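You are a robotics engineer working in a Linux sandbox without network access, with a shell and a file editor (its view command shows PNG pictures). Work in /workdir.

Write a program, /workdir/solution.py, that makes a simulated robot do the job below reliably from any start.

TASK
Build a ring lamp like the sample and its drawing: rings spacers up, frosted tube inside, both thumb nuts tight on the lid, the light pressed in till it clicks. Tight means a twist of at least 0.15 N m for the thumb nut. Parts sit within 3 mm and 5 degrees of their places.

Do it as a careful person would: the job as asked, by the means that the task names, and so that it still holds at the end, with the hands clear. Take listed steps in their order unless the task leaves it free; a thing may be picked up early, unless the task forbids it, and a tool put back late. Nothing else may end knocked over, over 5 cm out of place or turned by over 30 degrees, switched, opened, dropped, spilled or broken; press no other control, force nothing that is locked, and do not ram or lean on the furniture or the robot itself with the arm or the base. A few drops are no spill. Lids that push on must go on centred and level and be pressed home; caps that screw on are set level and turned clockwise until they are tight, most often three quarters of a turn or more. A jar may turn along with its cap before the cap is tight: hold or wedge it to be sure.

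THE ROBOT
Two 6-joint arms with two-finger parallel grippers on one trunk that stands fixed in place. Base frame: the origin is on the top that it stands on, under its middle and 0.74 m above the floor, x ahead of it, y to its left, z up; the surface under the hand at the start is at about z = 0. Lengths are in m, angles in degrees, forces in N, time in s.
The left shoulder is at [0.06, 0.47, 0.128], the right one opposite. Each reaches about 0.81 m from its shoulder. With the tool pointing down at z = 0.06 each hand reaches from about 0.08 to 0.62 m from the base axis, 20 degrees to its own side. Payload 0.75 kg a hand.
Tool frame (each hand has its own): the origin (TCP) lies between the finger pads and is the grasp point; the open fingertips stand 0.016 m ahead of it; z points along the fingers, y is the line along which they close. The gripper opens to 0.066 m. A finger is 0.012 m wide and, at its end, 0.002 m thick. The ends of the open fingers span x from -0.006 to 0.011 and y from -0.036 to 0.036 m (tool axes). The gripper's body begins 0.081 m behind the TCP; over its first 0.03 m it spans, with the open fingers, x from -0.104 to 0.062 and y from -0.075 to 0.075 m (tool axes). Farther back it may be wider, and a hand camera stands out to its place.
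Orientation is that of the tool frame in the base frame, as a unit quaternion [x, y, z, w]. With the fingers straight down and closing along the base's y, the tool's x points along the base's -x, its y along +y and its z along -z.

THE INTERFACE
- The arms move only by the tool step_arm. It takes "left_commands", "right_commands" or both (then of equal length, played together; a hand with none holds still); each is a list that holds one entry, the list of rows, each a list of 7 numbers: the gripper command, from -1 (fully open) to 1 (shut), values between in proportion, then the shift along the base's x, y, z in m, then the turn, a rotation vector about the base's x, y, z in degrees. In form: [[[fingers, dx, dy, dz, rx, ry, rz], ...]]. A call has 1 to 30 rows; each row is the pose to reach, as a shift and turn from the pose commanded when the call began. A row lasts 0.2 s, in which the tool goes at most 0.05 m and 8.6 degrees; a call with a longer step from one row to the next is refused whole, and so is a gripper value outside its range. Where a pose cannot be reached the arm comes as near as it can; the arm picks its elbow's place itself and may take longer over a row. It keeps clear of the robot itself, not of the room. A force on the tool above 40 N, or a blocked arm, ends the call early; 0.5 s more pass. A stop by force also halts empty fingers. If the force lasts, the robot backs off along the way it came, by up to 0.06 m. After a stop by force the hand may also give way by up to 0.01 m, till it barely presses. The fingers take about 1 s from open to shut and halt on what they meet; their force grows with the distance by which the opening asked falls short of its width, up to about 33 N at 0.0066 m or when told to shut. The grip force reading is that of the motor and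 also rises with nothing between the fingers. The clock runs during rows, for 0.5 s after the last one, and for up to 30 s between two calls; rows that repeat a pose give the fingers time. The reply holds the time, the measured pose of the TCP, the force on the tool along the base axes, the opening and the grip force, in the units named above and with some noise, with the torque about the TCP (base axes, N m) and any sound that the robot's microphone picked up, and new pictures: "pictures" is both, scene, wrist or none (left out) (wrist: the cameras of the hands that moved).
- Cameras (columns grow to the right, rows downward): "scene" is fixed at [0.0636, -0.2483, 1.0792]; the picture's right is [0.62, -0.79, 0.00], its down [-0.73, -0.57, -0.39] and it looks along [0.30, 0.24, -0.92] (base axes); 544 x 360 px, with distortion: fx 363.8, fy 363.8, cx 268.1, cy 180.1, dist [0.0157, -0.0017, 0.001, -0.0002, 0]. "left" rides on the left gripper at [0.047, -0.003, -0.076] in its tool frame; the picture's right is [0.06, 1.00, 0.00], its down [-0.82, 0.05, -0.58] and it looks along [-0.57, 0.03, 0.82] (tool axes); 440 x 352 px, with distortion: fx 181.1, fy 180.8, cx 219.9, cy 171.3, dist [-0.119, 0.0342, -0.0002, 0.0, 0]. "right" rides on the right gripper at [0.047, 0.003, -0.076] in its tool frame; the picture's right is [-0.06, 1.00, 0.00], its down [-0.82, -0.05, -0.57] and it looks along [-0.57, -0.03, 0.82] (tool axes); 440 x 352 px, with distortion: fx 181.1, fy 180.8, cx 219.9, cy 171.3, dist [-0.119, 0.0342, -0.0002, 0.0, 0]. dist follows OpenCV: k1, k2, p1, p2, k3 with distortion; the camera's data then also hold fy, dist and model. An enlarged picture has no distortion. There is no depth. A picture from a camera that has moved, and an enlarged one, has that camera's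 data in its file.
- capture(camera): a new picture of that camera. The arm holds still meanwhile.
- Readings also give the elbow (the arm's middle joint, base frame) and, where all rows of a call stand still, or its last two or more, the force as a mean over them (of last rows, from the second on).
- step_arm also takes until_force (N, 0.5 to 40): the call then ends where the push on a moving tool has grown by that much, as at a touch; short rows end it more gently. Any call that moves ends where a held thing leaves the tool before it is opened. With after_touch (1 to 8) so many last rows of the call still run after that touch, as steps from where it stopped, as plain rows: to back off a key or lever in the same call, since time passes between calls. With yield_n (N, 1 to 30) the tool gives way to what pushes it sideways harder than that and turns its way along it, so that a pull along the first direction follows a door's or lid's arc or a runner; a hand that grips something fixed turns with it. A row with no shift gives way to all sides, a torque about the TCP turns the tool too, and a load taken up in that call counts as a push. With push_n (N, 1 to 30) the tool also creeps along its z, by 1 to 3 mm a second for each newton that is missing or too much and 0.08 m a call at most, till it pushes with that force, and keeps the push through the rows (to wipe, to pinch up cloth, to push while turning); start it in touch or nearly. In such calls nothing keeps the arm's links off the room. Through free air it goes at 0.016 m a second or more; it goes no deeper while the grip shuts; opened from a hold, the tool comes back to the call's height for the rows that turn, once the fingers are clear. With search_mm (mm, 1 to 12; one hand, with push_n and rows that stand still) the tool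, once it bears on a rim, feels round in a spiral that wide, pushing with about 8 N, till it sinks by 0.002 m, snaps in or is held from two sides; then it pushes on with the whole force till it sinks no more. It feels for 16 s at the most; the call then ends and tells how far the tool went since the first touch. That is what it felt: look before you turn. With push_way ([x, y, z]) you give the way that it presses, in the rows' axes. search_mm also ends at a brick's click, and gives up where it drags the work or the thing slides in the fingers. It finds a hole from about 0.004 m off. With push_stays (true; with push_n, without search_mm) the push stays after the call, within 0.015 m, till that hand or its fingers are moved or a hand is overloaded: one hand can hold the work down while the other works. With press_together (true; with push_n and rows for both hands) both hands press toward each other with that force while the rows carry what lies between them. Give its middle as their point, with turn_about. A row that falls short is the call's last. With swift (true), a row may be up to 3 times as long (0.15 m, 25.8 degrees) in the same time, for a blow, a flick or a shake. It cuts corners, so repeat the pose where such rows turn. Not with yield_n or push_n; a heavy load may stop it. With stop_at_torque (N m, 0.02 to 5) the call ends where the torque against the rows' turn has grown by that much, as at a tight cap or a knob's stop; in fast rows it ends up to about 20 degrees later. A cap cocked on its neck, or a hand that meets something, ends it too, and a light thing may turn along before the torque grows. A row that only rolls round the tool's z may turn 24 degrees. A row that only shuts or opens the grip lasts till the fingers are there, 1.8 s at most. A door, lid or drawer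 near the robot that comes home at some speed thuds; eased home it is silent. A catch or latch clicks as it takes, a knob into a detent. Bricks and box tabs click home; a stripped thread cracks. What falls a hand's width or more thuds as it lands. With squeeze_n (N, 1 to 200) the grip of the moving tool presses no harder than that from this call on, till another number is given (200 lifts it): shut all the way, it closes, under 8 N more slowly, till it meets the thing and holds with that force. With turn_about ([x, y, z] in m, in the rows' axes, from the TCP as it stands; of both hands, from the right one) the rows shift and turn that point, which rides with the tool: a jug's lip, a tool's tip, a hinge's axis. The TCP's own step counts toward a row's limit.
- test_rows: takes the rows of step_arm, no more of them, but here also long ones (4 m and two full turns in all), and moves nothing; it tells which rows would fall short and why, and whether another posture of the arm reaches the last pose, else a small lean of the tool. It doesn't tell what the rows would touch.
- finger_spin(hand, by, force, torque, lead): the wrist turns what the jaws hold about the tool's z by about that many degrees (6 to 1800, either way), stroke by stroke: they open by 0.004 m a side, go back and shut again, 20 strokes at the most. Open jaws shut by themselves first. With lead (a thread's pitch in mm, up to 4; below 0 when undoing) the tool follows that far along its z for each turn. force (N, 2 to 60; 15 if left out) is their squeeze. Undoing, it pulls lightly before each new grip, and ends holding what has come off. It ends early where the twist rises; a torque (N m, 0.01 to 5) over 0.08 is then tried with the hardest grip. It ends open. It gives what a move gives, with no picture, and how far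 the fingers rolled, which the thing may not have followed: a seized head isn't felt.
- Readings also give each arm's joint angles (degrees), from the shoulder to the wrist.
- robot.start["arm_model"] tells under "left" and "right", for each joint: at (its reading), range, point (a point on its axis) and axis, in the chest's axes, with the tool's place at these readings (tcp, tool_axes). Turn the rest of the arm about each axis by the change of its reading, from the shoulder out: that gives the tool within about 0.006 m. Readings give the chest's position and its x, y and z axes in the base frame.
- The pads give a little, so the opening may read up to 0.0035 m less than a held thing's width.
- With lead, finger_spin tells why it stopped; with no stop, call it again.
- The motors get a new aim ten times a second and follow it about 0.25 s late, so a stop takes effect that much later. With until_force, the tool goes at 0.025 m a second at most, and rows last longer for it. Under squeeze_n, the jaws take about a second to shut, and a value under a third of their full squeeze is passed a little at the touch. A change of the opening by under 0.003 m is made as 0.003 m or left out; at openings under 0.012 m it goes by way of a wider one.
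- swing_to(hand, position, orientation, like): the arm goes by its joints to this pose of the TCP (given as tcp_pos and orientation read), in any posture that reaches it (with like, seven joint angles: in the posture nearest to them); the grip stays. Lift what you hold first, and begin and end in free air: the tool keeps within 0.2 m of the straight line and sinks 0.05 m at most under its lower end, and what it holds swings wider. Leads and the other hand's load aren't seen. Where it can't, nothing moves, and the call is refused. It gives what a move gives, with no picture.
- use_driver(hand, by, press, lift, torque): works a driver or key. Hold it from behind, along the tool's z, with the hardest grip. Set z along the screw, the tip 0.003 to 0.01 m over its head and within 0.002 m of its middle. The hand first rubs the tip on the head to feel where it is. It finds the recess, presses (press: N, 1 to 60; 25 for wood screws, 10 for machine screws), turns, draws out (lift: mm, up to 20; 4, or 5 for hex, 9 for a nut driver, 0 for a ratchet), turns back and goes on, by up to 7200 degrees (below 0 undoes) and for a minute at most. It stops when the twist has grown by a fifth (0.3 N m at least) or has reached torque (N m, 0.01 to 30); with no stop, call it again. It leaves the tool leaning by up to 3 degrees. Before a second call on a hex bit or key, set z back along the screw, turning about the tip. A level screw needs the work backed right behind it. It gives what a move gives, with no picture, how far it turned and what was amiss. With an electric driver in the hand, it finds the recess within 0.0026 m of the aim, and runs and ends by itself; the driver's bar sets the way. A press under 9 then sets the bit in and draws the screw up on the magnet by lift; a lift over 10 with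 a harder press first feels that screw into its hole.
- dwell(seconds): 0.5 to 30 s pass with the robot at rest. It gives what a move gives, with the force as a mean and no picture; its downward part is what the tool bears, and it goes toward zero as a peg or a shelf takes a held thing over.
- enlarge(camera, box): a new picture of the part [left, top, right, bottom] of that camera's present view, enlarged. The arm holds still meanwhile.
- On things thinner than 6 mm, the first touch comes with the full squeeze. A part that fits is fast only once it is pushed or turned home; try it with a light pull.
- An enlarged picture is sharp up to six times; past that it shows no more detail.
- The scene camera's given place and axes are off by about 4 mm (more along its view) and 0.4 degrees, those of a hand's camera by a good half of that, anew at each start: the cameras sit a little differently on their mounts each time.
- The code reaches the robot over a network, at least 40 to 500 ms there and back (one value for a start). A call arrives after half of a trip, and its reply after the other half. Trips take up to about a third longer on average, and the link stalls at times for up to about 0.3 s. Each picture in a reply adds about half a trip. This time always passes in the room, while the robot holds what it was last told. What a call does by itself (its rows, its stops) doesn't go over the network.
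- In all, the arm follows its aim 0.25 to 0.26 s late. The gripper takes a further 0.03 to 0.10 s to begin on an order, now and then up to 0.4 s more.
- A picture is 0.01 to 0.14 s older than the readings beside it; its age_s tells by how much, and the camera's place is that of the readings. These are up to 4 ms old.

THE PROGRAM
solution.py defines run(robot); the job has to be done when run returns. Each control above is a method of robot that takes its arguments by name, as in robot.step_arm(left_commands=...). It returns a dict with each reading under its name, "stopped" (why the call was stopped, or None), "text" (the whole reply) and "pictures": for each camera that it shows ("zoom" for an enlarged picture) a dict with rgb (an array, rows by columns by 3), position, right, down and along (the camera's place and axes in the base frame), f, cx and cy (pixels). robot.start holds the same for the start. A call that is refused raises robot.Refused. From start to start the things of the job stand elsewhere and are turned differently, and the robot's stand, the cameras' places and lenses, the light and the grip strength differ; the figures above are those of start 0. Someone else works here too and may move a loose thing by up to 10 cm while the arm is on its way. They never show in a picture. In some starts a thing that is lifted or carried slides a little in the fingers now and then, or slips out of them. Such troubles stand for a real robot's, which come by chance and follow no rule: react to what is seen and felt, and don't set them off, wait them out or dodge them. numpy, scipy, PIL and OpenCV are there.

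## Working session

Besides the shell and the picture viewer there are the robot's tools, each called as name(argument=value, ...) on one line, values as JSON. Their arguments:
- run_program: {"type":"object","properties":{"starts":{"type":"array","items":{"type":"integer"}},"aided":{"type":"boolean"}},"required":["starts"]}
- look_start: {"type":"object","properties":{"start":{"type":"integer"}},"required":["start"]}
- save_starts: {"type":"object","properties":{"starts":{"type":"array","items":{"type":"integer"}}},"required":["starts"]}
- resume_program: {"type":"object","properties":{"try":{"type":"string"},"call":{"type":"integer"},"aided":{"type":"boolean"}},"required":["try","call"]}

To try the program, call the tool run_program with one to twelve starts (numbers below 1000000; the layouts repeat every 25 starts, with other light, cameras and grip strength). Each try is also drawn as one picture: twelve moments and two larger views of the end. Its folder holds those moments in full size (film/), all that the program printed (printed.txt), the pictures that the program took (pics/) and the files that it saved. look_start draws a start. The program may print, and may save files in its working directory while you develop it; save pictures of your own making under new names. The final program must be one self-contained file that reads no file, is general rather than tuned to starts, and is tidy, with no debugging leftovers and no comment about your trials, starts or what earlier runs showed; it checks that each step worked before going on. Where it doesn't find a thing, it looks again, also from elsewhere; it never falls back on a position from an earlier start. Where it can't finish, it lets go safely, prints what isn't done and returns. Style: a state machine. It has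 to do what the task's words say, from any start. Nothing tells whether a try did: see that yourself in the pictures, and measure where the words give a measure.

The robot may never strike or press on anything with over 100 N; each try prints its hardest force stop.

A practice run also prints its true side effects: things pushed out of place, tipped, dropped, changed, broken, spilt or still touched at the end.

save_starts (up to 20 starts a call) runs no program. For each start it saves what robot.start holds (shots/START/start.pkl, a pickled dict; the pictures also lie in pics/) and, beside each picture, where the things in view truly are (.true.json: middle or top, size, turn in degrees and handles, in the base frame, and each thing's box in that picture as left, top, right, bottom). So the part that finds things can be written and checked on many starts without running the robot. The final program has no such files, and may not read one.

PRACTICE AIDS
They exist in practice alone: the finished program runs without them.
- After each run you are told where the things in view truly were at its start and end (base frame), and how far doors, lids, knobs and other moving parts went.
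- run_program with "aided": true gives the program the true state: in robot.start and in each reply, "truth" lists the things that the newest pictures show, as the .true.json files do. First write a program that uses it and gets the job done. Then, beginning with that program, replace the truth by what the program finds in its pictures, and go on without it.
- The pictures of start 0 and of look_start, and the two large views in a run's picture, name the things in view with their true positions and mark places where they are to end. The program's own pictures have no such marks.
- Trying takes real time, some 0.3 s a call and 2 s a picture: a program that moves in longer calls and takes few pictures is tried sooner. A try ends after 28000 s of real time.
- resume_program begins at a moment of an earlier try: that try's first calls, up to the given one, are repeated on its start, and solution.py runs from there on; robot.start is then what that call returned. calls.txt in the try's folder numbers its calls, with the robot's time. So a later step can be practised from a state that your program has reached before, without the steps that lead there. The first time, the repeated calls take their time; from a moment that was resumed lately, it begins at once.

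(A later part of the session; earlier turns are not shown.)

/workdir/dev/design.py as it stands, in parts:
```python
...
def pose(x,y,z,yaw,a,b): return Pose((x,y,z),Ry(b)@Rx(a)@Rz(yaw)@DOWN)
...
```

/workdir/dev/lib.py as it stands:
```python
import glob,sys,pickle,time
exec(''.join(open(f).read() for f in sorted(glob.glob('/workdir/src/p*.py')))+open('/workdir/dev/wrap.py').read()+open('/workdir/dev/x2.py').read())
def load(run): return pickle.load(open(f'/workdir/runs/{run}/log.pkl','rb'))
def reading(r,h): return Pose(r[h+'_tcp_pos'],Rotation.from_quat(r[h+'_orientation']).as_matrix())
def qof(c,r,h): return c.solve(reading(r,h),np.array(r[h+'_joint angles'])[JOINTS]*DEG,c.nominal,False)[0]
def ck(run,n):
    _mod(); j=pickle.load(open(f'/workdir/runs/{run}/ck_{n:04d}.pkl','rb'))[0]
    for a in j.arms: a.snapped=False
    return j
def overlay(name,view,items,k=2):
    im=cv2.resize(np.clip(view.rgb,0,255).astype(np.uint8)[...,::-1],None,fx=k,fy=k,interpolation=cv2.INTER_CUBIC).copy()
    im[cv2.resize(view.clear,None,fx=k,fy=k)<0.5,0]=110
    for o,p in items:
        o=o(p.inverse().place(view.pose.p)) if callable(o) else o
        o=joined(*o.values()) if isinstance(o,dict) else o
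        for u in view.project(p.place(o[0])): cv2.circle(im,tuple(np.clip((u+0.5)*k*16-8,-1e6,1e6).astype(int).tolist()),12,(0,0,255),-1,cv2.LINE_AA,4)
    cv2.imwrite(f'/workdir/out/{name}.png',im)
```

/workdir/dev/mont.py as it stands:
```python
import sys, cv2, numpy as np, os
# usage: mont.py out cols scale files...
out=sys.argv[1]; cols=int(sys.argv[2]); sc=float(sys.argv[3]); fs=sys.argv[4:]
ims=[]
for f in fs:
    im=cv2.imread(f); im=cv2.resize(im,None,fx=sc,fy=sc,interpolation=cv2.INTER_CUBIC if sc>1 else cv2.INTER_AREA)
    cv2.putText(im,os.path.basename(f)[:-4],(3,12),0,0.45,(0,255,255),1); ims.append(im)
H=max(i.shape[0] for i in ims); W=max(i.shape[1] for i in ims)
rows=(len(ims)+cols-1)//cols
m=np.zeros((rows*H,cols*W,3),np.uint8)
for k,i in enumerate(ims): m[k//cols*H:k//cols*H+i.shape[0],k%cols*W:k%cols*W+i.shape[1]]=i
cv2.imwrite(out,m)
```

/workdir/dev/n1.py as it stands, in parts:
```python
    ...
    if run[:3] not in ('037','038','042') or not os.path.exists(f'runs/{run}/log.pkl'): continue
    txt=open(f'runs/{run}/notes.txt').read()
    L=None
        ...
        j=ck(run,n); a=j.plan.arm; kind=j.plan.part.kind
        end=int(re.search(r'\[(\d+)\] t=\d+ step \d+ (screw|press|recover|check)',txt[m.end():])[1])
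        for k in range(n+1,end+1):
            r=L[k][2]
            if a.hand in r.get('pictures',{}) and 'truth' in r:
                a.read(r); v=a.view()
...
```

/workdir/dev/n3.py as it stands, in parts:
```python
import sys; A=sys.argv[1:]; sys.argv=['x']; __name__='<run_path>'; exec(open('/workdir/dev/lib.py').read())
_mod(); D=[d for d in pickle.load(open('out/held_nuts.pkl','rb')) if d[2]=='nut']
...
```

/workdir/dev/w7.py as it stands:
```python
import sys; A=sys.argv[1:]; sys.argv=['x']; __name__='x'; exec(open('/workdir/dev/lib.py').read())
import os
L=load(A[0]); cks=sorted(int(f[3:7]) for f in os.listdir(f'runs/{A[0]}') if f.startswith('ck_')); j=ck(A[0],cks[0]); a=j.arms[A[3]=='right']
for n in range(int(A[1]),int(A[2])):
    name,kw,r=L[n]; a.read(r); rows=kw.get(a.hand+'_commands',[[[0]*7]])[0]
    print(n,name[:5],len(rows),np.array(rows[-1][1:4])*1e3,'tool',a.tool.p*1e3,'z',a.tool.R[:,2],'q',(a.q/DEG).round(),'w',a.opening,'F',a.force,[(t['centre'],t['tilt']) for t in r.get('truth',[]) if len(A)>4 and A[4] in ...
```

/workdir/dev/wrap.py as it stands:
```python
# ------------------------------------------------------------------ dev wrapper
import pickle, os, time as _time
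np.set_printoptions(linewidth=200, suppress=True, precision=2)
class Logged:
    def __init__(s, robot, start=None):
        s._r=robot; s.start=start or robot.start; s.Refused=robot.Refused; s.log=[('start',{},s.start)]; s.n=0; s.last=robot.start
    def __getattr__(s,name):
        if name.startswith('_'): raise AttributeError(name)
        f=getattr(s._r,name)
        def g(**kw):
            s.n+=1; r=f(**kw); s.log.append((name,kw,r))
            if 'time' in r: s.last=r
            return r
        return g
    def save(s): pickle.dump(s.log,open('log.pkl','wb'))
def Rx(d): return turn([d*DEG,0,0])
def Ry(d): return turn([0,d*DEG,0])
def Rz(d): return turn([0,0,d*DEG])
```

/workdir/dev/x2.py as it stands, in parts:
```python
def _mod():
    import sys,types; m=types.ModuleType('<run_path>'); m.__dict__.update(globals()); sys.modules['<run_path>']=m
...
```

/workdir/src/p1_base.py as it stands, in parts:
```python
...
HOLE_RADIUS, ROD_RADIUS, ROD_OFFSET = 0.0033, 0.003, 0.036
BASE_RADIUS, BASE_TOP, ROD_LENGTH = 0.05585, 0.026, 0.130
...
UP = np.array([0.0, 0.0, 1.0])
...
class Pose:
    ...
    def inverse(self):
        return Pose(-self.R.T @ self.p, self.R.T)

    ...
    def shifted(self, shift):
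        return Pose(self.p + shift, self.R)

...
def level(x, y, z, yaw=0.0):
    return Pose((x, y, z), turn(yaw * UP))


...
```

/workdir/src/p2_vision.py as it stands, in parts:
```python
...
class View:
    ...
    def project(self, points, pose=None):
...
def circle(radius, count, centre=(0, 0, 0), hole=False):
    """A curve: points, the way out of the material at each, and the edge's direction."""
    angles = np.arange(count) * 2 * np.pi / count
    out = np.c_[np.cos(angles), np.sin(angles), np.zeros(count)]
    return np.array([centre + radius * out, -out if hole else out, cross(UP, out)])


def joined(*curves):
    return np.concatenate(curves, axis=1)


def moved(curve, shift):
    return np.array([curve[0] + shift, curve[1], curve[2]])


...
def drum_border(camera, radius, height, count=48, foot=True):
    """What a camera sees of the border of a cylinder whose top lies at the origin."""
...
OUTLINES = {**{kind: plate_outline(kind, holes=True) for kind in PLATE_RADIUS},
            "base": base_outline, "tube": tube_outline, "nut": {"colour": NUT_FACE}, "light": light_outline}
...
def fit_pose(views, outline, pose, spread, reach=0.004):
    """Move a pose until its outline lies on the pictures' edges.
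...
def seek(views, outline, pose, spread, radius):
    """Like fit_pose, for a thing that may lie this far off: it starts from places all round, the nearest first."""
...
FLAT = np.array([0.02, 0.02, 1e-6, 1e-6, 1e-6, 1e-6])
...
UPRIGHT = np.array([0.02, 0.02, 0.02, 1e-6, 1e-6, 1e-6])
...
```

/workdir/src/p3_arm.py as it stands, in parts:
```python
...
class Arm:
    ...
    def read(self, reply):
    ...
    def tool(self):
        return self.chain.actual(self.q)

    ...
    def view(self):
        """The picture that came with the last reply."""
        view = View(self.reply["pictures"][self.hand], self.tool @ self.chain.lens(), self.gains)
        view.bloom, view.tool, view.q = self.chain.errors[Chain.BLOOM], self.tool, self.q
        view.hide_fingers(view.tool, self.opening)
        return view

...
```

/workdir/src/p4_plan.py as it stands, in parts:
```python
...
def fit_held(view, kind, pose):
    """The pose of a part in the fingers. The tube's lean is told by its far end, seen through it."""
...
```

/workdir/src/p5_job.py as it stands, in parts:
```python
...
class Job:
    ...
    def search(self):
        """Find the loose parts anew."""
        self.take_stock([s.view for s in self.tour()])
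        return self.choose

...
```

```bash
cd /workdir; grep -E "step 1[01] (check|inspect|bring|screw)|^    lamp|^    nut " runs/042_start19/notes.txt | tail -32 | cut -c1-200; python dev/w7.py 042_start19 437 464 right "a" | cut -c1-20,40-330 | sed 's/z \[.*F/F/' | head -30; python dev/mont.py out/m.png 2 0.9 runs/042_start19/o0438_beside11.jpg runs/042_start21/o0275_beside10.jpg runs/042_start22/o0415_beside10.jpg runs/042_start20/o0444_beside11.jpg
```

```text
    lamp [-0.12  0.25  0.    0.   -0.   -0.84] 0.64 277 [([0.345, 0.021, 0.078], -79.0, 0)] -79.6
    lamp [-0.02 -0.21  0.   -0.   -0.    1.03] 0.77 253 [([0.345, 0.021, 0.078], -79.0, 0)] -78.5
[281] t=918 step 10 bring
    lamp [-0.19 -0.08  0.   -0.   -0.    0.  ] 0.78 115
[289] t=936 step 10 screw
    nut [ 0.67 -0.91  5.7 ] 0.93 [([0.345, 0.021, 0.078], -78.0, 0), ([0.338, 0.056, 0.16], 43.0, 0)]
    nut [ 0.59 -0.94  5.08] 0.93 [([0.345, 0.021, 0.078], -79.0, 0), ([0.338, 0.056, 0.16], 125.0, 0)]
    nut [ 0.58 -1.03  4.45] 0.91 [([0.345, 0.021, 0.078], -79.0, 0), ([0.338, 0.056, 0.159], -156.0, 0)]
    nut [ 0.62 -0.97  3.83] 0.94 [([0.345, 0.021, 0.078], -79.0, 0), ([0.338, 0.056, 0.158], -81.0, 0)]
    nut [ 0.79 -0.73  2.6 ] 0.86 [([0.345, 0.021, 0.078], -78.0, 0), ([0.338, 0.057, 0.157], 8.0, 0)]
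    nut [ 0.64 -0.66  1.91] 0.86 [([0.345, 0.021, 0.078], -78.0, 0), ([0.338, 0.056, 0.157], 97.0, 0)]
    nut [ 0.9  -0.7   1.25] 0.79 [([0.345, 0.021, 0.078], -78.0, 0), ([0.338, 0.057, 0.156], -173.0, 0)]
    nut [ 0.72 -0.98  0.75] 0.89 [([0.345, 0.021, 0.078], -78.0, 0), ([0.338, 0.057, 0.155], -82.0, 0)]
[418] t=1194 step 10 check
    lamp [ 0.14 -0.11 -0.    0.    0.   -1.21] 0.71 307 [([0.345, 0.021, 0.078], -79.0, 0)] -79.7
[422] t=1215 step 11 inspect
    lamp [-0.12  0.02 -0.   -0.   -0.    0.13] 0.78 332 [([0.345, 0.021, 0.078], -79.0, 0)] -79.6
[435] t=1252 step 11 bring
    lamp [-0.13  0.15  0.    0.    0.    0.  ] 0.63 77
[464] t=1327 step 11 screw
    nut [ 1.19 -0.53  5.14] 0.87 [([0.345, 0.021, 0.078], -79.0, 0), ([0.352, -0.015, 0.16], -72.0, 0), ([0.338, 0.056, 0.155], 83.0, 0)]
    nut [ 1.54 -0.65  4.48] 0.88 [([0.345, 0.021, 0.078], -79.0, 0), ([0.352, -0.015, 0.16], 8.0, 0), ([0.339, 0.056, 0.155], 83.0, 0)]
    nut [ 1.62 -0.39  4.12] 0.78 [([0.345, 0.021, 0.078], -79.0, 0), ([0.352, -0.015, 0.159], 87.0, 0), ([0.339, 0.056, 0.155], 83.0, 0)]
    nut [ 1.45 -0.84  3.03] 0.85 [([0.345, 0.021, 0.078], -79.0, 0), ([0.352, -0.015, 0.158], 164.0, 0), ([0.339, 0.056, 0.155], 83.0, 0)]
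    nut [ 1.21 -0.88  2.26] 0.82 [([0.345, 0.021, 0.078], -79.0, 0), ([0.352, -0.015, 0.157], -107.0, 0), ([0.339, 0.056, 0.155], 83.0, 0)]
    nut [ 0.91 -2.78  1.67] 0.8 [([0.347, 0.019, 0.078], -82.0, 0), ([0.352, -0.017, 0.157], -17.0, 0), ([0.341, 0.054, 0.155], 81.0, 0)]
    nut [ 0.94 -2.79  0.79] 0.89 [([0.347, 0.019, 0.078], -82.0, 0), ([0.352, -0.017, 0.156], 74.0, 0), ([0.341, 0.054, 0.155], 81.0, 0)]
    nut [ 1.28 -3.08  0.11] 0.79 [([0.347, 0.019, 0.078], -82.0, 0), ([0.352, -0.017, 0.155], 163.0, 0), ([0.341, 0.054, 0.155], 81.0, 0)]
[606] t=1602 step 11 check
    lamp [ 1.83 -2.59 -0.    0.    0.   -2.03] 0.82 429 [([0.347, 0.019, 0.078], -82.0, 0)] -81.6
    lamp [ 0.87 -0.51 -0.    0.    0.   -0.  ] 0.51 83
    lamp [-0.23  0.6  -0.    0.    0.   -0.11] 0.8 339 [([0.347, 0.019, 0.078], -82.0, 0)] -81.7
437 step_ 30 [ 72.21l [347.24 -34.02 205.23] F [-5.8 -9.6 -4. ] [([0.345, 0.021, 0.078], 0), ([0.344, 0.022, 0.142], 0), ([0.345, 0.022, 0.131], 0), ([0.345, 0.022, 0.047], 0), ([0.345, 0.022, 0.103], 0), ([0.346, 0.021, 0.075], 0), ([0.345, 0.02
438 step_ 2 [0. 0. 0.02 205.23] F [-6.6 -8.7 -3.5] [([0.345, 0.021, 0.078], 0), ([0.344, 0.022, 0.142], 0), ([0.345, 0.022, 0.131], 0), ([0.345, 0.022, 0.047], 0), ([0.345, 0.022, 0.103], 0), ([0.346, 0.021, 0.075], 0), ([0.345, 0.022, 0.089], 0)
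439 step_ 4 [ 1.27 153.07 -20.03 205.33] F [ -6.9 -11.5  -5.6] [([0.345, 0.021, 0.078], 0), ([0.344, 0.022, 0.142], 0), ([0.345, 0.022, 0.131], 0), ([0.345, 0.022, 0.047], 0), ([0.345, 0.022, 0.103], 0), ([0.346, 0.021, 0.075], 0), ([0.345, 0.022
440 step_ 8 [  0.55  [354.81 -16.56 185.52] F [4.7 5.2 2.4] [([0.345, 0.021, 0.078], 0), ([0.344, 0.022, 0.142], 0), ([0.345, 0.022, 0.131], 0), ([0.345, 0.022, 0.047], 0), ([0.345, 0.022, 0.103], 0), ([0.346, 0.021, 0.075], 0), ([0.345, 0.022, 0
441 step_ 9 [-2.54  52.93 -15.27 174.51] F [ 8.2 11.6  2.6] [([0.345, 0.021, 0.078], 0), ([0.344, 0.022, 0.142], 0), ([0.345, 0.022, 0.131], 0), ([0.345, 0.022, 0.047], 0), ([0.345, 0.022, 0.103], 0), ([0.346, 0.021, 0.075], 0), ([0.345, 0.022, 0
442 step_ 6 [-0.31  51.93 -15.26 171.95] F [6.2 9.6 6.3] [([0.345, 0.021, 0.078], 0), ([0.344, 0.022, 0.142], 0), ([0.345, 0.022, 0.131], 0), ([0.345, 0.022, 0.047], 0), ([0.345, 0.022, 0.103], 0), ([0.346, 0.021, 0.075], 0), ([0.345, 0.022, 0.08
443 step_ 11 [ 0.03 351.23 -16.05 171.85] F [5.9 8.1 6.1] [([0.345, 0.021, 0.078], 0), ([0.344, 0.022, 0.142], 0), ([0.345, 0.022, 0.131], 0), ([0.345, 0.022, 0.047], 0), ([0.345, 0.022, 0.103], 0), ([0.346, 0.021, 0.075], 0), ([0.345, 0.022, 0.0
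444 step_ 2 [ 0.  0.-16.05 171.76] F [6.  8.8 7.7] [([0.345, 0.021, 0.078], 0), ([0.344, 0.022, 0.142], 0), ([0.345, 0.022, 0.131], 0), ([0.345, 0.022, 0.047], 0), ([0.345, 0.022, 0.103], 0), ([0.346, 0.021, 0.075], 0), ([0.346, 0.022, 0.089], 0)
445 step_ 8 [-0.36 -49.88 -18.03 190.64] F [ -6.4 -10.   -3.7] [([0.345, 0.021, 0.078], 0), ([0.344, 0.022, 0.142], 0), ([0.345, 0.022, 0.131], 0), ([0.345, 0.022, 0.047], 0), ([0.345, 0.022, 0.103], 0), ([0.346, 0.021, 0.075], 0), ([0.346, 0.022
446 step_ 8 [  0.42  [351.23 -15.66 171.84] F [5.2 8.7 8.2] [([0.345, 0.021, 0.078], 0), ([0.344, 0.022, 0.142], 0), ([0.345, 0.022, 0.131], 0), ([0.345, 0.022, 0.047], 0), ([0.345, 0.022, 0.103], 0), ([0.346, 0.021, 0.075], 0), ([0.346, 0.022, 0
447 step_ 11 [0.49 0.43 -15.16 171.83] F [4.5 7.2 8.7] [([0.345, 0.021, 0.078], 0), ([0.344, 0.022, 0.142], 0), ([0.345, 0.022, 0.131], 0), ([0.345, 0.022, 0.047], 0), ([0.345, 0.022, 0.103], 0), ([0.346, 0.021, 0.075], 0), ([0.346, 0.022, 0.089]
448 step_ 11 [-0.78 350.83 -15.96 171.73] F [6.6 7.6 7.4] [([0.345, 0.021, 0.078], 0), ([0.344, 0.022, 0.142], 0), ([0.345, 0.022, 0.131], 0), ([0.345, 0.022, 0.047], 0), ([0.345, 0.022, 0.103], 0), ([0.346, 0.021, 0.075], 0), ([0.346, 0.022, 0.0
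449 step_ 8 [-0.35 -49.79 -17.64 189.31] F [ -6.4 -11.6  -4.9] [([0.345, 0.021, 0.078], 0), ([0.344, 0.022, 0.142], 0), ([0.345, 0.022, 0.131], 0), ([0.345, 0.022, 0.047], 0), ([0.345, 0.022, 0.103], 0), ([0.346, 0.021, 0.075], 0), ([0.346, 0.022
450 step_ 8 [  1.77  [351.33 -15.46 171.64] F [6.1 7.4 8.7] [([0.345, 0.021, 0.078], 0), ([0.344, 0.022, 0.142], 0), ([0.345, 0.022, 0.131], 0), ([0.345, 0.022, 0.047], 0), ([0.345, 0.022, 0.103], 0), ([0.346, 0.021, 0.075], 0), ([0.346, 0.022, 0
451 step_ 11 [-0.46 352.13 -14.77 171.72] F [5.6 7.4 8.2] [([0.345, 0.021, 0.078], 0), ([0.344, 0.022, 0.142], 0), ([0.345, 0.022, 0.131], 0), ([0.345, 0.022, 0.047], 0), ([0.345, 0.022, 0.103], 0), ([0.346, 0.021, 0.075], 0), ([0.346, 0.022, 0.0
452 step_ 11 [-0.76 351.13 -16.06 171.73] F [5.6 7.5 8.4] [([0.345, 0.021, 0.078], 0), ([0.344, 0.022, 0.142], 0), ([0.345, 0.022, 0.131], 0), ([0.345, 0.022, 0.047], 0), ([0.345, 0.022, 0.103], 0), ([0.346, 0.021, 0.075], 0), ([0.346, 0.022, 0.0
453 step_ 8 [-0.35 -49.38 -18.84 189.91] F [ -6.3 -10.8  -5. ] [([0.345, 0.021, 0.078], 0), ([0.344, 0.022, 0.142], 0), ([0.345, 0.022, 0.131], 0), ([0.345, 0.022, 0.047], 0), ([0.345, 0.022, 0.103], 0), ([0.346, 0.021, 0.075], 0), ([0.346, 0.022
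454 step_ 8 [  1.73  [351.13 -16.06 171.72] F [5.4 7.3 8.9] [([0.345, 0.021, 0.078], 0), ([0.344, 0.022, 0.142], 0), ([0.345, 0.022, 0.131], 0), ([0.345, 0.022, 0.047], 0), ([0.345, 0.022, 0.103], 0), ([0.346, 0.021, 0.075], 0), ([0.346, 0.022, 0
455 step_ 11 [-1.36 350.23 -15.36 171.83] F [5.1 7.1 8.4] [([0.345, 0.021, 0.078], 0), ([0.344, 0.022, 0.142], 0), ([0.345, 0.022, 0.131], 0), ([0.345, 0.022, 0.047], 0), ([0.345, 0.022, 0.103], 0), ([0.346, 0.021, 0.075], 0), ([0.346, 0.022, 0.0
456 step_ 11 [ 1.64 349.63 -16.65 171.54] F [5.4 7.1 8.2] [([0.345, 0.021, 0.078], 0), ([0.344, 0.022, 0.142], 0), ([0.345, 0.022, 0.131], 0), ([0.345, 0.022, 0.047], 0), ([0.345, 0.022, 0.103], 0), ([0.346, 0.021, 0.075], 0), ([0.346, 0.022, 0.0
457 step_ 8 [-0.35 -48.68 -18.54 189.31] F [ -7.1 -10.4  -5. ] [([0.345, 0.021, 0.078], 0), ([0.344, 0.022, 0.142], 0), ([0.345, 0.022, 0.131], 0), ([0.345, 0.022, 0.047], 0), ([0.345, 0.022, 0.103], 0), ([0.346, 0.021, 0.075], 0), ([0.346, 0.022
458 step_ 8 [  1.68  [351.43 -13.97 172.32] F [-1.2 -0.4  1.4] [([0.345, 0.021, 0.078], 0), ([0.344, 0.022, 0.142], 0), ([0.345, 0.022, 0.131], 0), ([0.345, 0.022, 0.047], 0), ([0.345, 0.022, 0.103], 0), ([0.346, 0.021, 0.075], 0), ([0.346, 0.022
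459 step_ 11 [-1.28 351.03 -14.76 171.44] F [5.5 7.7 9.6] [([0.345, 0.021, 0.078], 0), ([0.344, 0.022, 0.142], 0), ([0.345, 0.022, 0.131], 0), ([0.345, 0.022, 0.047], 0), ([0.345, 0.022, 0.103], 0), ([0.346, 0.021, 0.075], 0), ([0.346, 0.022, 0.0
460 step_ 11 [ 2.13 351.74 -16.26 171.55] F [4.8 7.4 8.1] [([0.345, 0.021, 0.078], 0), ([0.344, 0.022, 0.142], 0), ([0.345, 0.022, 0.131], 0), ([0.345, 0.022, 0.047], 0), ([0.345, 0.022, 0.103], 0), ([0.346, 0.021, 0.075], 0), ([0.346, 0.022, 0.0
461 step_ 8 [-0.36 -50.29 -18.74 189.72] F [ -8.  -10.8  -5. ] [([0.345, 0.021, 0.078], 0), ([0.344, 0.022, 0.142], 0), ([0.345, 0.022, 0.131], 0), ([0.345, 0.022, 0.047], 0), ([0.345, 0.022, 0.103], 0), ([0.346, 0.021, 0.075], 0), ([0.346, 0.022
462 step_ 8 [ -1.25  [352.85 -16.17 168.13] F [3.5 3.8 1.9] [([0.345, 0.021, 0.078], 0), ([0.344, 0.021, 0.142], 0), ([0.345, 0.021, 0.131], 0), ([0.345, 0.021, 0.047], 0), ([0.345, 0.021, 0.103], 0), ([0.346, 0.02, 0.075], 0), ([0.345, 0.021, 0.
463 step_ 6 [0. 0. 0.67 169.02] F [-0.1 -1.4 -0.6] [([0.345, 0.021, 0.078], 0), ([0.344, 0.021, 0.142], 0), ([0.345, 0.021, 0.131], 0), ([0.345, 0.021, 0.047], 0), ([0.345, 0.021, 0.103], 0), ([0.346, 0.02, 0.075], 0), ([0.345, 0.021, 0.089], 0),
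```

View /workdir/out/m.png

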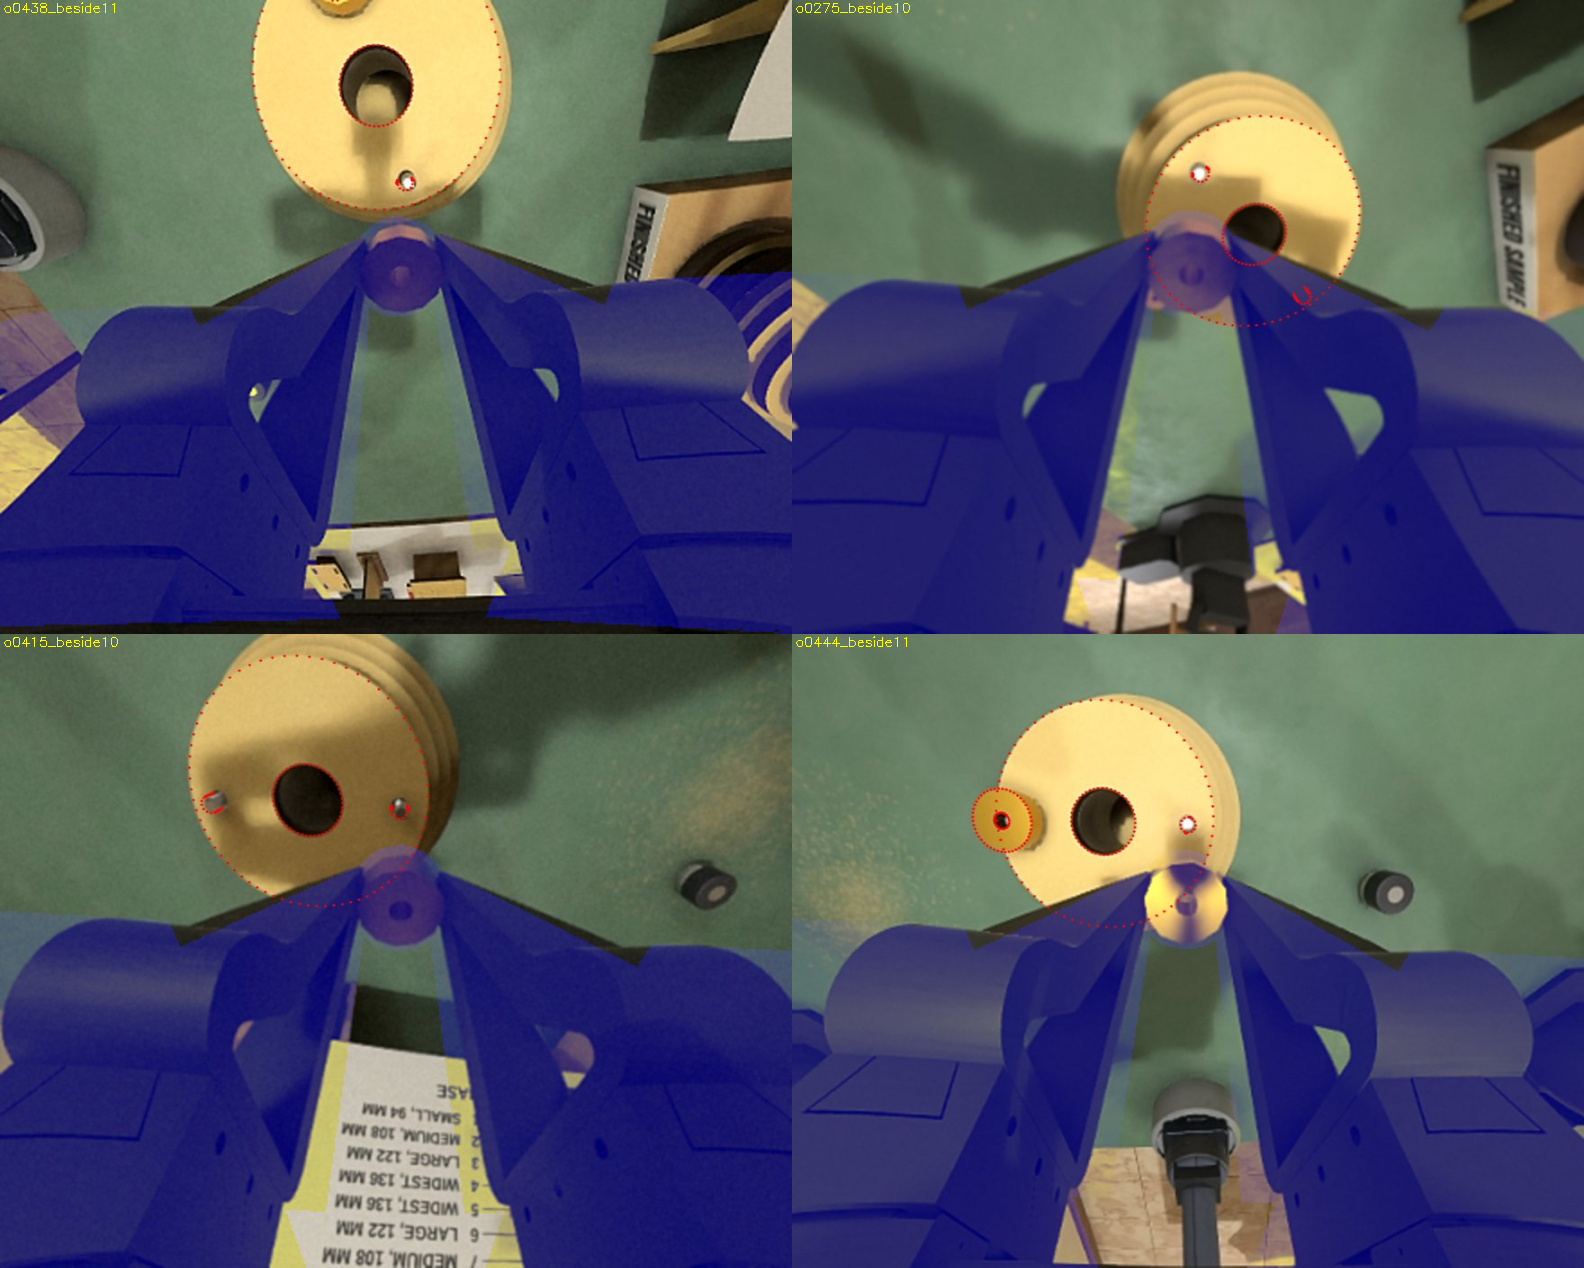

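```bash
cd /workdir; cat > dev/n4.py <<'EOF'
import sys; A=sys.argv[1:]; sys.argv=['x']; __name__='<run_path>'; exec(open('/workdir/dev/lib.py').read())
import os,re
data=[]
for run in sorted(os.listdir('runs')):
    if run[:3] not in ('037','038','042') or not os.path.exists(f'runs/{run}/log.pkl'): continue
    txt=open(f'runs/{run}/notes.txt').read()
    L=None
    for m in re.finditer(r'\[(\d+)\] t=\d+ step (10|11) bring',txt):
        n=int(m[1]); L=L or load(run)
        j=ck(run,n); a=j.plan.arm
        e=re.search(r'\[(\d+)\] t=\d+ step \d+ (screw|press|recover|check)',txt[m.end():]); end=int(e[1])
        if e[2]!='screw': continue
        k=next(k for k in range(n+1,end) if a.hand in L[k][2].get('pictures',{})); a.read(L[k][2]); v=a.view(); v.layers={}
        prior=a.tool@j.held
        a.read(L[end-2][2]); entry=a.tool
        j2=ck(run,end)
        nut=np.array(re.search(r'nut \[(.*?)\]',txt[m.end():])[1].split(),float)/1e3+j2.seat.p
        ns=len(re.findall('stroke',txt[m.end():m.end()+e.start()]))
        data.append((run,k,j.done,v,prior,j.lamp,j2.seat,entry,nut,ns))
    del L
_mod(); pickle.dump(data,open('out/rods.pkl','wb')); print(len(data))
ims=[]
for run,k,done,v,prior,lamp,seat,entry,nut,ns in data:
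    tip=np.r_[seat.p[:2],BASE_TOP+ROD_LENGTH]; c=v.project([tip])[0].astype(int); K=6; H=15
    im=cv2.resize(np.clip(v.rgb,0,255).astype(np.uint8)[c[1]-H:c[1]+H,c[0]-H:c[0]+H,::-1],None,fx=K,fy=K,interpolation=cv2.INTER_CUBIC).copy()
    for u in v.project(circle(ROD_RADIUS,12,np.r_[nut[:2],tip[2]])[0]): cv2.circle(im,tuple(((u-c+H+0.5)*K*16-8).astype(int).tolist()),14,(0,0,255),-1,cv2.LINE_AA,4)
    cv2.putText(im,f'{run[:3]}_{run[9:]} {k} {ns}',(2,12),0,0.45,(255,0,0),1); ims.append(im)
ims+= [ims[0]*0]*(-len(ims)%8)
cv2.imwrite('out/m.png',np.vstack([np.hstack(ims[i:i+8]) for i in range(0,len(ims),8)]))
EOF
python dev/n4.py
```

```text
42
```

View /workdir/out/m.png

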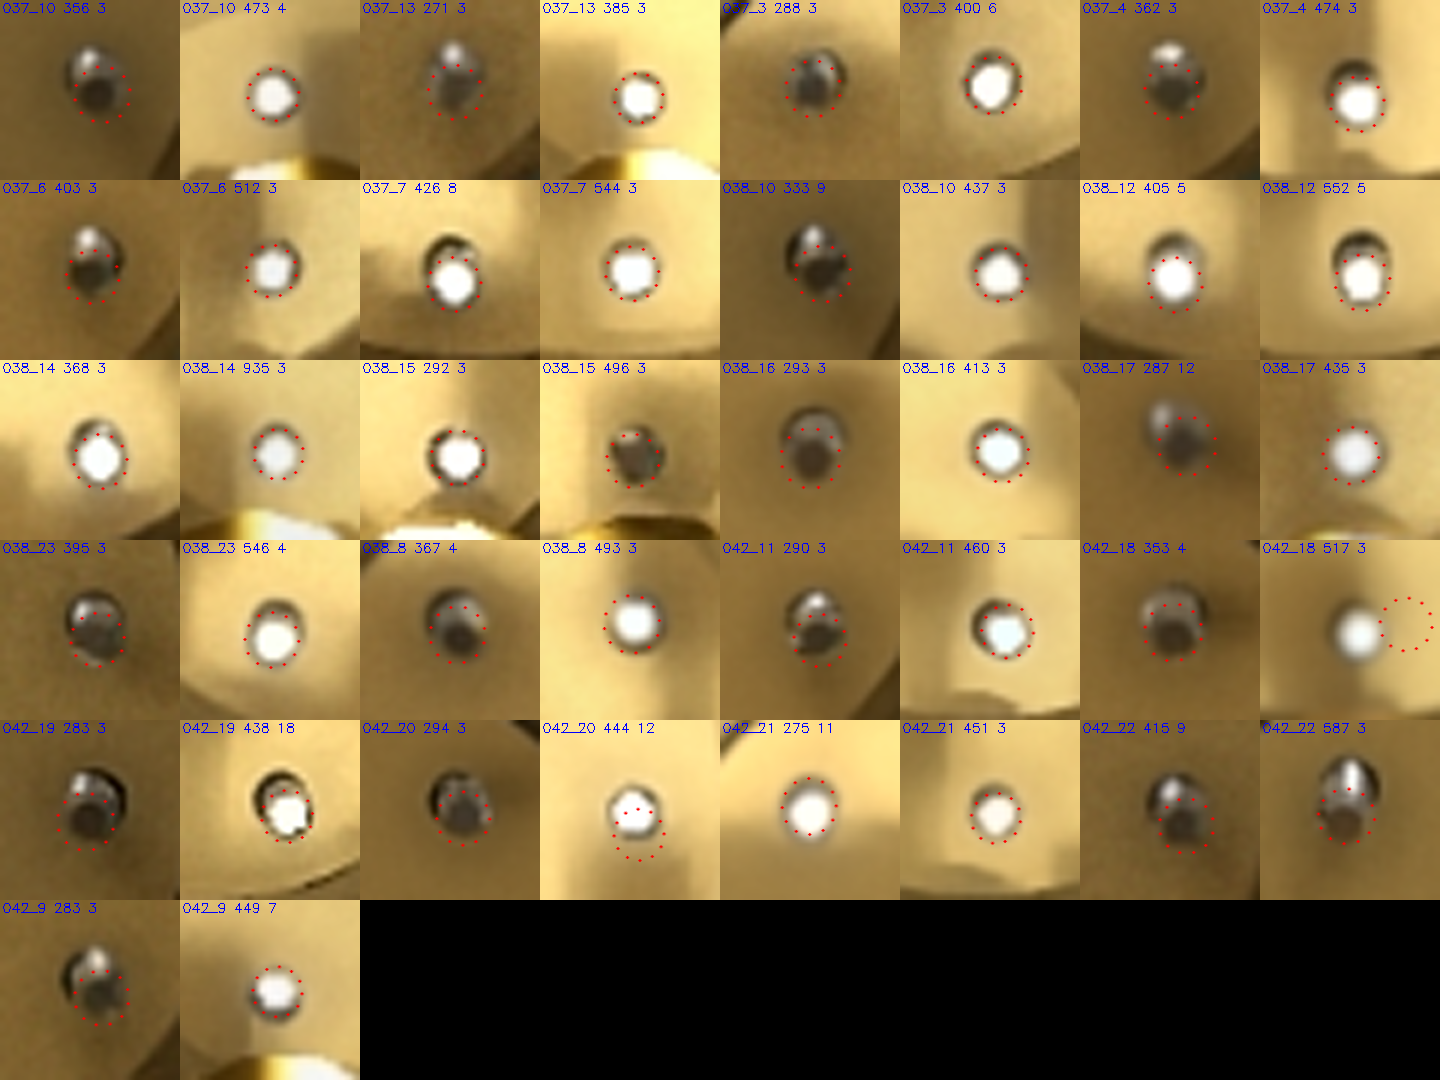

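```bash
cd /workdir; cat > dev/n5.py <<'EOF'
import sys; A=sys.argv[1:]; sys.argv=['x']; __name__='<run_path>'; exec(open('/workdir/dev/lib.py').read())
_mod(); D=[d for d in pickle.load(open('out/rods.pkl','rb')) if (d[0],d[1]) not in (('042_start18',517),('042_start20',444))]
def rod(r,border):
    def o(camera):
        c=[circle(r,24)] if r else []
        if border: c.append(moved(drum_border(camera,ROD_RADIUS,0.008,24,border==2),-0.0007*UP))
        return {'colour':joined(*c)}
    return o
res={}
for run,k,done,v,prior,lamp,seat,entry,nut,ns in D:
    tip=level(*seat.p[:2],BASE_TOP+ROD_LENGTH)
    res.setdefault('lamp',[]).append((tip.p-nut)[:2]*1e3)
    for r,b in [(0.0022,0),(0.0025,0),(0,1),(0,2),(0.0022,1),(0.0022,2)]:
        f=fit_pose([v],rod(r,b),tip,FLAT,0.003)
        res.setdefault((r,b),[]).append((f.pose.p-nut)[:2]*1e3)
        if (r,b)==(0.0022,2): print(run,k,ns,res['lamp'][-1],res[r,b][-1],round(f.share,2),f.count)
for k,e in res.items():
    e=np.linalg.norm(e,axis=1); print(k,np.sqrt((e**2).mean()).round(2),np.sort(e)[-5:])
EOF
python dev/n5.py
cat > dev/n6.py <<'EOF'
import sys; A=sys.argv[1:]; sys.argv=['x']; __name__='<run_path>'; exec(open('/workdir/dev/lib.py').read())
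import copy
_mod(); D=[d for d in pickle.load(open('out/held_nuts.pkl','rb')) if d[2]=='nut']
def wall(camera):
    rim=circle(0.0116,48); near=((camera-rim[0])*rim[1]).sum(1)>0
    return {'colour':joined(rim,circle(ROD_RADIUS,24,hole=True),moved(rim[:,near],-0.012*UP))}
face={'colour':joined(circle(0.0116,48),circle(ROD_RADIUS,24,hole=True))}
res={}
for run,k,kind,v,prior,true,tilt in D:
    u=copy.copy(v); u.clear=np.ones_like(v.clear)
    for slide in (0,0.003,0.006):
        p=prior.shifted(slide*UP)
        for name,w,o,s in [('old',v,OUTLINES['nut'],[.01,.01,.005]),('unmasked',u,OUTLINES['nut'],[.01,.01,.005]),('face',u,face,[.01,.01,.005]),('wall',u,wall,[.01,.01,.005]),('face tight',u,face,[.0005,.0005,.005]),('wall tight',u,wall,[.0005,.0005,.005])]:
            f=seek([w],o,p,s+[1e-6]*3,0.008)
            res.setdefault((name,slide),[]).append(((f.pose.p-true)[2]*1e3,f.share,*(f.pose.p-prior.p)[:2]*1e3))
for k in sorted(res):
    e=np.array(res[k]); print(k,'z mean %.2f sd %.2f'%(e[:,0].mean(),e[:,0].std()),np.sort(e[:,0])[[0,1,2,-3,-2,-1]],'share',np.sort(e[:,1])[[0,1,2,20]],'xy',np.sort(np.hypot(e[:,2],e[:,3]))[[30,-3,-2,-1]])
EOF
python dev/n6.py
```

```text
037_start10 356 3 [ 0.41 -0.76] [ 0.23 -0.69] 0.55 32
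037_start10 473 4 [-0.39  0.06] [0.02 0.12] 0.38 22
037_start13 271 3 [0.4  0.03] [-0.64  0.3 ] 0.43 25
037_start13 385 3 [-0.09  0.26] [ 0.05 -0.  ] 0.38 22
037_start3 288 3 [-0.34 -0.61] [-0.44 -0.44] 0.31 18
037_start3 400 6 [-0.28 -0.78] [-0.17 -0.03] 0.36 21
037_start4 362 3 [0.1  0.68] [-0.81 -0.25] 0.36 21
037_start4 474 3 [-0.2  0.7] [0.11 0.23] 0.38 22
037_start6 403 3 [-0.23  0.11] [-0.73 -0.03] 0.47 27
037_start6 512 3 [ 0.47 -0.61] [0.14 0.14] 0.36 21
037_start7 426 8 [-0.38 -0.78] [ 0.1  -0.35] 0.43 25
037_start7 544 3 [ 0.4  -0.56] [0.03 0.22] 0.48 28
038_start10 333 9 [ 0.41 -0.76] [-0.07 -0.02] 0.57 33
038_start10 437 3 [0.37 0.12] [0.13 0.07] 0.46 22
038_start12 405 5 [ 0.21 -1.28] [ 0.19 -0.86] 0.4 23
038_start12 552 5 [-0.32  0.98] [0.26 1.43] 0.45 26
038_start14 368 3 [-0.25 -0.75] [-0.1 -0.4] 0.41 24
038_start14 935 3 [-0.2  -0.02] [-0.19 -0.12] 0.5 24
038_start15 292 3 [ 0.17 -0.09] [-0.16  0.15] 0.4 23
038_start15 496 3 [ 0.48 -0.29] [ 0.65 -0.24] 0.59 34
038_start16 293 3 [ 0.84 -0.06] [ 0.24 -0.33] 0.57 33
038_start16 413 3 [0.45 0.4 ] [ 0.49 -0.07] 0.38 22
038_start17 287 12 [ 0.86 -1.22] [-0.34 -0.76] 0.53 31
038_start17 435 3 [ 0.45 -0.24] [0.31 0.27] 0.38 22
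038_start23 395 3 [-0.58 -0.11] [-0.4   0.61] 0.52 30
038_start23 546 4 [0.32 0.69] [0.31 0.26] 0.36 21
038_start8 367 4 [-0.18  0.13] [-0.31  0.54] 0.45 26
038_start8 493 3 [-1.3   0.08] [-1.54 -0.03] 0.31 18
042_start11 290 3 [ 0.26 -0.72] [-0.21 -0.38] 0.64 37
042_start11 460 3 [-1.24 -0.51] [-0.36 -0.09] 0.43 25
042_start18 353 4 [ 0.56 -0.28] [ 0.44 -0.47] 0.55 32
042_start19 283 3 [-0.67  0.91] [-1.06  1.06] 0.55 32
042_start19 438 18 [-1.19  0.53] [-0.5   1.27] 0.6 35
042_start20 294 3 [-0.63 -0.29] [-0.98  0.18] 0.62 36
042_start21 275 11 [ 0.39 -1.14] [-0.27 -0.75] 0.5 29
042_start21 451 3 [-0.11 -0.02] [0.01 0.45] 0.4 23
042_start22 415 9 [-0.59 -1.35] [ 0.14 -1.77] 0.47 27
042_start22 587 3 [-0.76 -0.01] [-0.45  1.01] 0.22 13
042_start9 283 3 [ 0.49 -0.86] [ 0.64 -1.21] 0.36 21
042_start9 449 7 [ 0.44 -0.41] [-0.25  0.  ] 0.46 22
lamp 0.83 [1.3  1.3  1.34 1.47 1.49]
(0.0022, 0) 0.6 [0.9  0.93 0.96 1.21 1.64]
(0.0025, 0) 0.92 [1.37 1.45 1.66 1.86 1.99]
(0, 1) 1.51 [1.97 2.01 2.03 2.08 4.08]
(0, 2) 1.43 [1.78 1.9  2.13 2.55 3.49]
(0.0022, 1) 0.81 [1.46 1.62 1.62 1.66 1.72]
(0.0022, 2) 0.78 [1.37 1.46 1.5  1.54 1.77]
('face', 0) z mean 1.18 sd 0.70 [-1.55 -0.44 -0.34  2.3   2.34  2.42] share [0.58 0.61 0.65 0.76] xy [0.41 1.04 1.12 1.18]
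('face', 0.003) z mean 1.23 sd 0.71 [-1.48 -0.31 -0.3   2.34  2.38  2.7 ] share [0.54 0.64 0.64 0.76] xy [0.4  1.06 1.08 1.23]
('face', 0.006) z mean 1.29 sd 0.70 [-1.49 -0.17 -0.11  2.37  2.43  2.56] share [0.57 0.61 0.64 0.75] xy [0.43 1.07 1.15 1.26]
('face tight', 0) z mean 0.97 sd 0.71 [-1.38 -0.4  -0.36  2.25  2.27  2.3 ] share [0.57 0.65 0.67 0.76] xy [0.26 0.77 0.84 0.9 ]
('face tight', 0.003) z mean 1.02 sd 0.71 [-1.37 -0.46 -0.29  2.32  2.35  2.44] share [0.49 0.61 0.62 0.76] xy [0.27 0.73 0.86 0.92]
('face tight', 0.006) z mean 1.12 sd 0.70 [-0.98 -0.26 -0.16  2.37  2.38  2.48] share [0.49 0.58 0.61 0.76] xy [0.28 1.1  1.31 1.59]
('old', 0) z mean -0.12 sd 0.79 [-3.82 -1.49 -1.32  0.99  1.    2.  ] share [0.57 0.67 0.67 0.76] xy [0.27 0.87 0.93 1.04]
('old', 0.003) z mean -0.03 sd 0.77 [-3.61 -1.58 -1.18  1.11  1.23  1.86] share [0.54 0.65 0.66 0.77] xy [0.27 0.75 0.91 1.  ]
('old', 0.006) z mean 0.10 sd 0.73 [-2.85 -1.23 -1.17  1.22  1.28  2.23] share [0.59 0.65 0.65 0.76] xy [0.27 0.78 0.78 0.8 ]
('unmasked', 0) z mean -0.02 sd 0.78 [-3.24 -1.87 -1.62  1.18  1.25  1.32] share [0.47 0.61 0.65 0.75] xy [0.24 0.9  0.9  1.05]
('unmasked', 0.003) z mean 0.04 sd 0.74 [-3.06 -1.74 -1.47  1.17  1.19  1.34] share [0.5  0.62 0.64 0.75] xy [0.22 0.86 0.92 0.99]
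('unmasked', 0.006) z mean 0.13 sd 0.64 [-1.68 -1.27 -1.05  1.22  1.25  1.39] share [0.54 0.65 0.65 0.75] xy [0.21 0.63 0.82 0.95]
('wall', 0) z mean 0.98 sd 0.70 [-0.83 -0.54 -0.35  2.16  2.27  2.48] share [0.54 0.61 0.63 0.7 ] xy [0.25 0.95 1.07 1.09]
('wall', 0.003) z mean 1.09 sd 0.65 [-0.64 -0.39 -0.04  2.18  2.4   2.48] share [0.55 0.6  0.62 0.71] xy [0.3  0.95 1.07 1.08]
('wall', 0.006) z mean 1.16 sd 0.66 [-0.6  -0.24 -0.05  2.31  2.45  2.6 ] share [0.52 0.61 0.61 0.7 ] xy [0.3  0.97 1.07 1.15]
('wall tight', 0) z mean 0.88 sd 0.69 [-0.55 -0.48 -0.37  2.17  2.23  2.3 ] share [0.54 0.6  0.61 0.71] xy [0.21 0.71 0.75 1.03]
('wall tight', 0.003) z mean 0.95 sd 0.66 [-0.49 -0.39 -0.17  2.18  2.21  2.24] share [0.55 0.58 0.59 0.71] xy [0.23 0.73 0.76 0.77]
('wall tight', 0.006) z mean 1.07 sd 0.71 [-0.31 -0.27 -0.1   2.29  2.34  2.96] share [0.57 0.59 0.59 0.7 ] xy [0.23 1.02 1.57 2.3 ]
```

```bash
cd /workdir; cat > dev/n7.py <<'EOF'
import sys; A=sys.argv[1:]; sys.argv=['x']; __name__='<run_path>'; exec(open('/workdir/dev/lib.py').read())
import copy
_mod(); D=[d for d in pickle.load(open('out/rods.pkl','rb')) if (d[0],d[1]) not in (('042_start18',517),)]
def wall(camera):
    rim=circle(0.0118,48); near=((camera-rim[0])*rim[1]).sum(1)>0
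    return {'colour':joined(rim,circle(ROD_RADIUS,24,hole=True),moved(rim[:,near],-0.012*UP))}
res={}
for run,k,done,v,prior,lamp,seat,entry,nut,ns in D:
    tip=level(*seat.p[:2],BASE_TOP+ROD_LENGTH); u=copy.copy(v); u.clear=np.ones_like(v.clear)
    old=entry@v.tool.inverse()@fit_held(v,'nut',prior).pose
    free=seek([u],wall,prior,UPRIGHT,0.008); fl=fit_pose([u],wall,free.pose.shifted((prior.p-free.pose.p)*UP),FLAT)
    new=entry@v.tool.inverse()@fl.pose
    res.setdefault('old',[]).append((old.p-tip.p)[:2]*1e3); res.setdefault('newheld',[]).append((new.p-tip.p)[:2]*1e3)
    for r in (0.002,0.0022):
        f=fit_pose([v],{'colour':circle(r,24)},tip,FLAT,0.003)
        res.setdefault(r,[]).append((new.p-f.pose.p)[:2]*1e3)
    print(run,k,ns,res['old'][-1],res[r][-1],round(f.share,2),'dz',((free.pose.p-prior.p)[2]*1e3).round(1),'entry z',np.array([old.p[2],new.p[2]])*1e3-172)
for k,e in res.items():
    e=np.linalg.norm(e,axis=1); print(k,np.sqrt((e**2).mean()).round(2),np.sort(e)[-5:])
EOF
python dev/n7.py
```

```text
037_start10 356 3 [-0.48  0.56] [-0.41  0.64] 0.67 dz -0.3 entry z [-3.53 -3.23]
037_start10 473 4 [ 0.35 -0.13] [ 0.02 -0.13] 1.0 dz 0.4 entry z [-3.34 -3.81]
037_start13 271 3 [-0.39  0.04] [ 0.48 -0.44] 0.5 dz 0.1 entry z [-4.31 -4.6 ]
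037_start13 385 3 [-0.07 -0.01] [-0.14  0.26] 0.88 dz 0.3 entry z [-3.37 -3.41]
037_start3 288 3 [0.32 0.79] [0.02 0.72] 0.38 dz 0.6 entry z [-3.23 -3.83]
037_start3 400 6 [-0.29 -0.11] [-0.31 -0.33] 0.92 dz -1.3 entry z [-2.6  -1.36]
037_start4 362 3 [-0.41 -0.75] [-0.21  0.04] 0.71 dz 0.1 entry z [-3.41 -3.76]
037_start4 474 3 [ 0.47 -0.2 ] [0.33 0.74] 0.96 dz -1.4 entry z [-4.38 -3.03]
037_start6 403 3 [ 0.08 -0.53] [-0.3   0.15] 0.79 dz -0.2 entry z [-3.6  -3.61]
037_start6 512 3 [-0.02  0.22] [ 0.25 -0.52] 0.88 dz -0.0 entry z [-3.79 -3.79]
037_start7 426 8 [0.29 0.71] [-0.06 -0.41] 0.83 dz -1.7 entry z [-4.76 -3.18]
037_start7 544 3 [-0.77 -0.19] [-0.28 -0.18] 1.0 dz -2.3 entry z [-5.35 -3.54]
038_start10 333 9 [-0.61  0.53] [0.12 0.59] 0.42 dz -0.2 entry z [-3.73 -3.51]
038_start10 437 3 [-0.  -0.4] [ 0.23 -0.43] 0.79 dz 0.2 entry z [-3.47 -3.34]
038_start12 405 5 [-0.39  0.72] [-0.18  0.03] 0.96 dz -0.7 entry z [-2.61 -1.93]
038_start12 552 5 [ 0.35 -0.86] [ 0.05 -0.13] 0.92 dz -1.0 entry z [-3.91 -3.35]
038_start14 368 3 [0.13 1.05] [-0.1   0.83] 0.96 dz -1.1 entry z [-4.39 -4.08]
038_start14 935 3 [0.15 0.15] [0.12 0.29] 0.96 dz -0.1 entry z [-3.25 -2.84]
038_start15 292 3 [-0.52  0.25] [-0.15  0.11] 0.92 dz 0.1 entry z [-3.28 -3.77]
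038_start15 496 3 [-0.28  0.29] [0.36 0.29] 0.5 dz 1.2 entry z [-3.11 -3.48]
038_start16 293 3 [-0.57  0.52] [-0.05  0.35] 0.96 dz -0.1 entry z [-2.91 -3.5 ]
038_start16 413 3 [ 0.33 -0.54] [0.05 0.16] 0.96 dz 1.2 entry z [-2.73 -3.95]
038_start17 287 12 [-0.89  0.46] [-0.2  -0.49] 0.46 dz 0.2 entry z [-3.85 -4.12]
038_start17 435 3 [-0.2   0.09] [-0.12 -0.26] 0.96 dz 1.1 entry z [-4.23 -3.89]
038_start23 395 3 [-0.    0.05] [-0.56 -0.66] 0.62 dz -0.7 entry z [-3.15 -2.65]
038_start23 546 4 [-1.14  0.58] [-1.05  0.94] 0.88 dz -0.2 entry z [-4.55 -4.55]
038_start8 367 4 [ 0.31 -0.29] [0.75 0.33] 0.33 dz 0.3 entry z [-3.4  -3.61]
038_start8 493 3 [ 1.34 -0.7 ] [ 0.28 -0.24] 0.83 dz -1.2 entry z [-4.52 -3.72]
042_start11 290 3 [-0.32  0.23] [-0.33 -0.87] 0.42 dz -0.3 entry z [-3.34 -3.25]
042_start11 460 3 [ 0.92 -0.01] [ 0.1  -0.28] 0.88 dz -0.1 entry z [-3.96 -3.6 ]
042_start18 353 4 [-0.53  0.38] [-0.41  0.63] 0.92 dz -0.6 entry z [-3.28 -3.18]
042_start19 283 3 [-0.35 -0.66] [-0.54 -0.34] 0.67 dz 0.1 entry z [-2.76 -3.1 ]
042_start19 438 18 [ 0.88 -0.49] [-0.02  0.11] 0.88 dz -0.6 entry z [-4.83 -3.71]
042_start20 294 3 [0.28 0.75] [0.03 0.54] 0.83 dz -0.8 entry z [-3.02 -2.85]
042_start20 444 12 [-0.44 -0.2 ] [-1.27 -0.49] 0.92 dz 1.6 entry z [-2.11 -3.68]
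042_start21 275 11 [-0.46  0.53] [-0.11 -0.31] 0.83 dz 1.0 entry z [-3.3  -4.52]
042_start21 451 3 [0.2  0.02] [-0.05 -0.19] 0.92 dz -0.7 entry z [-4.01 -3.2 ]
042_start22 415 9 [0.55 0.86] [0.1  0.77] 0.71 dz 0.1 entry z [-3.07 -3.33]
042_start22 587 3 [ 1.09 -0.16] [ 1.45 -1.3 ] 0.25 dz -0.3 entry z [-3.58 -3.62]
042_start9 283 3 [-0.34  0.7 ] [0.2  0.37] 0.62 dz 0.0 entry z [-3.39 -3.41]
042_start9 449 7 [-0.79  0.53] [ 0.02 -0.06] 0.92 dz 1.1 entry z [-3.46 -4.26]
old 0.74 [1.02 1.05 1.1  1.28 1.51]
newheld 0.75 [1.14 1.18 1.21 1.23 1.78]
0.002 0.58 [0.78 0.81 1.37 1.43 1.74]
0.0022 0.66 [0.86 0.93 1.36 1.4  1.95]
```

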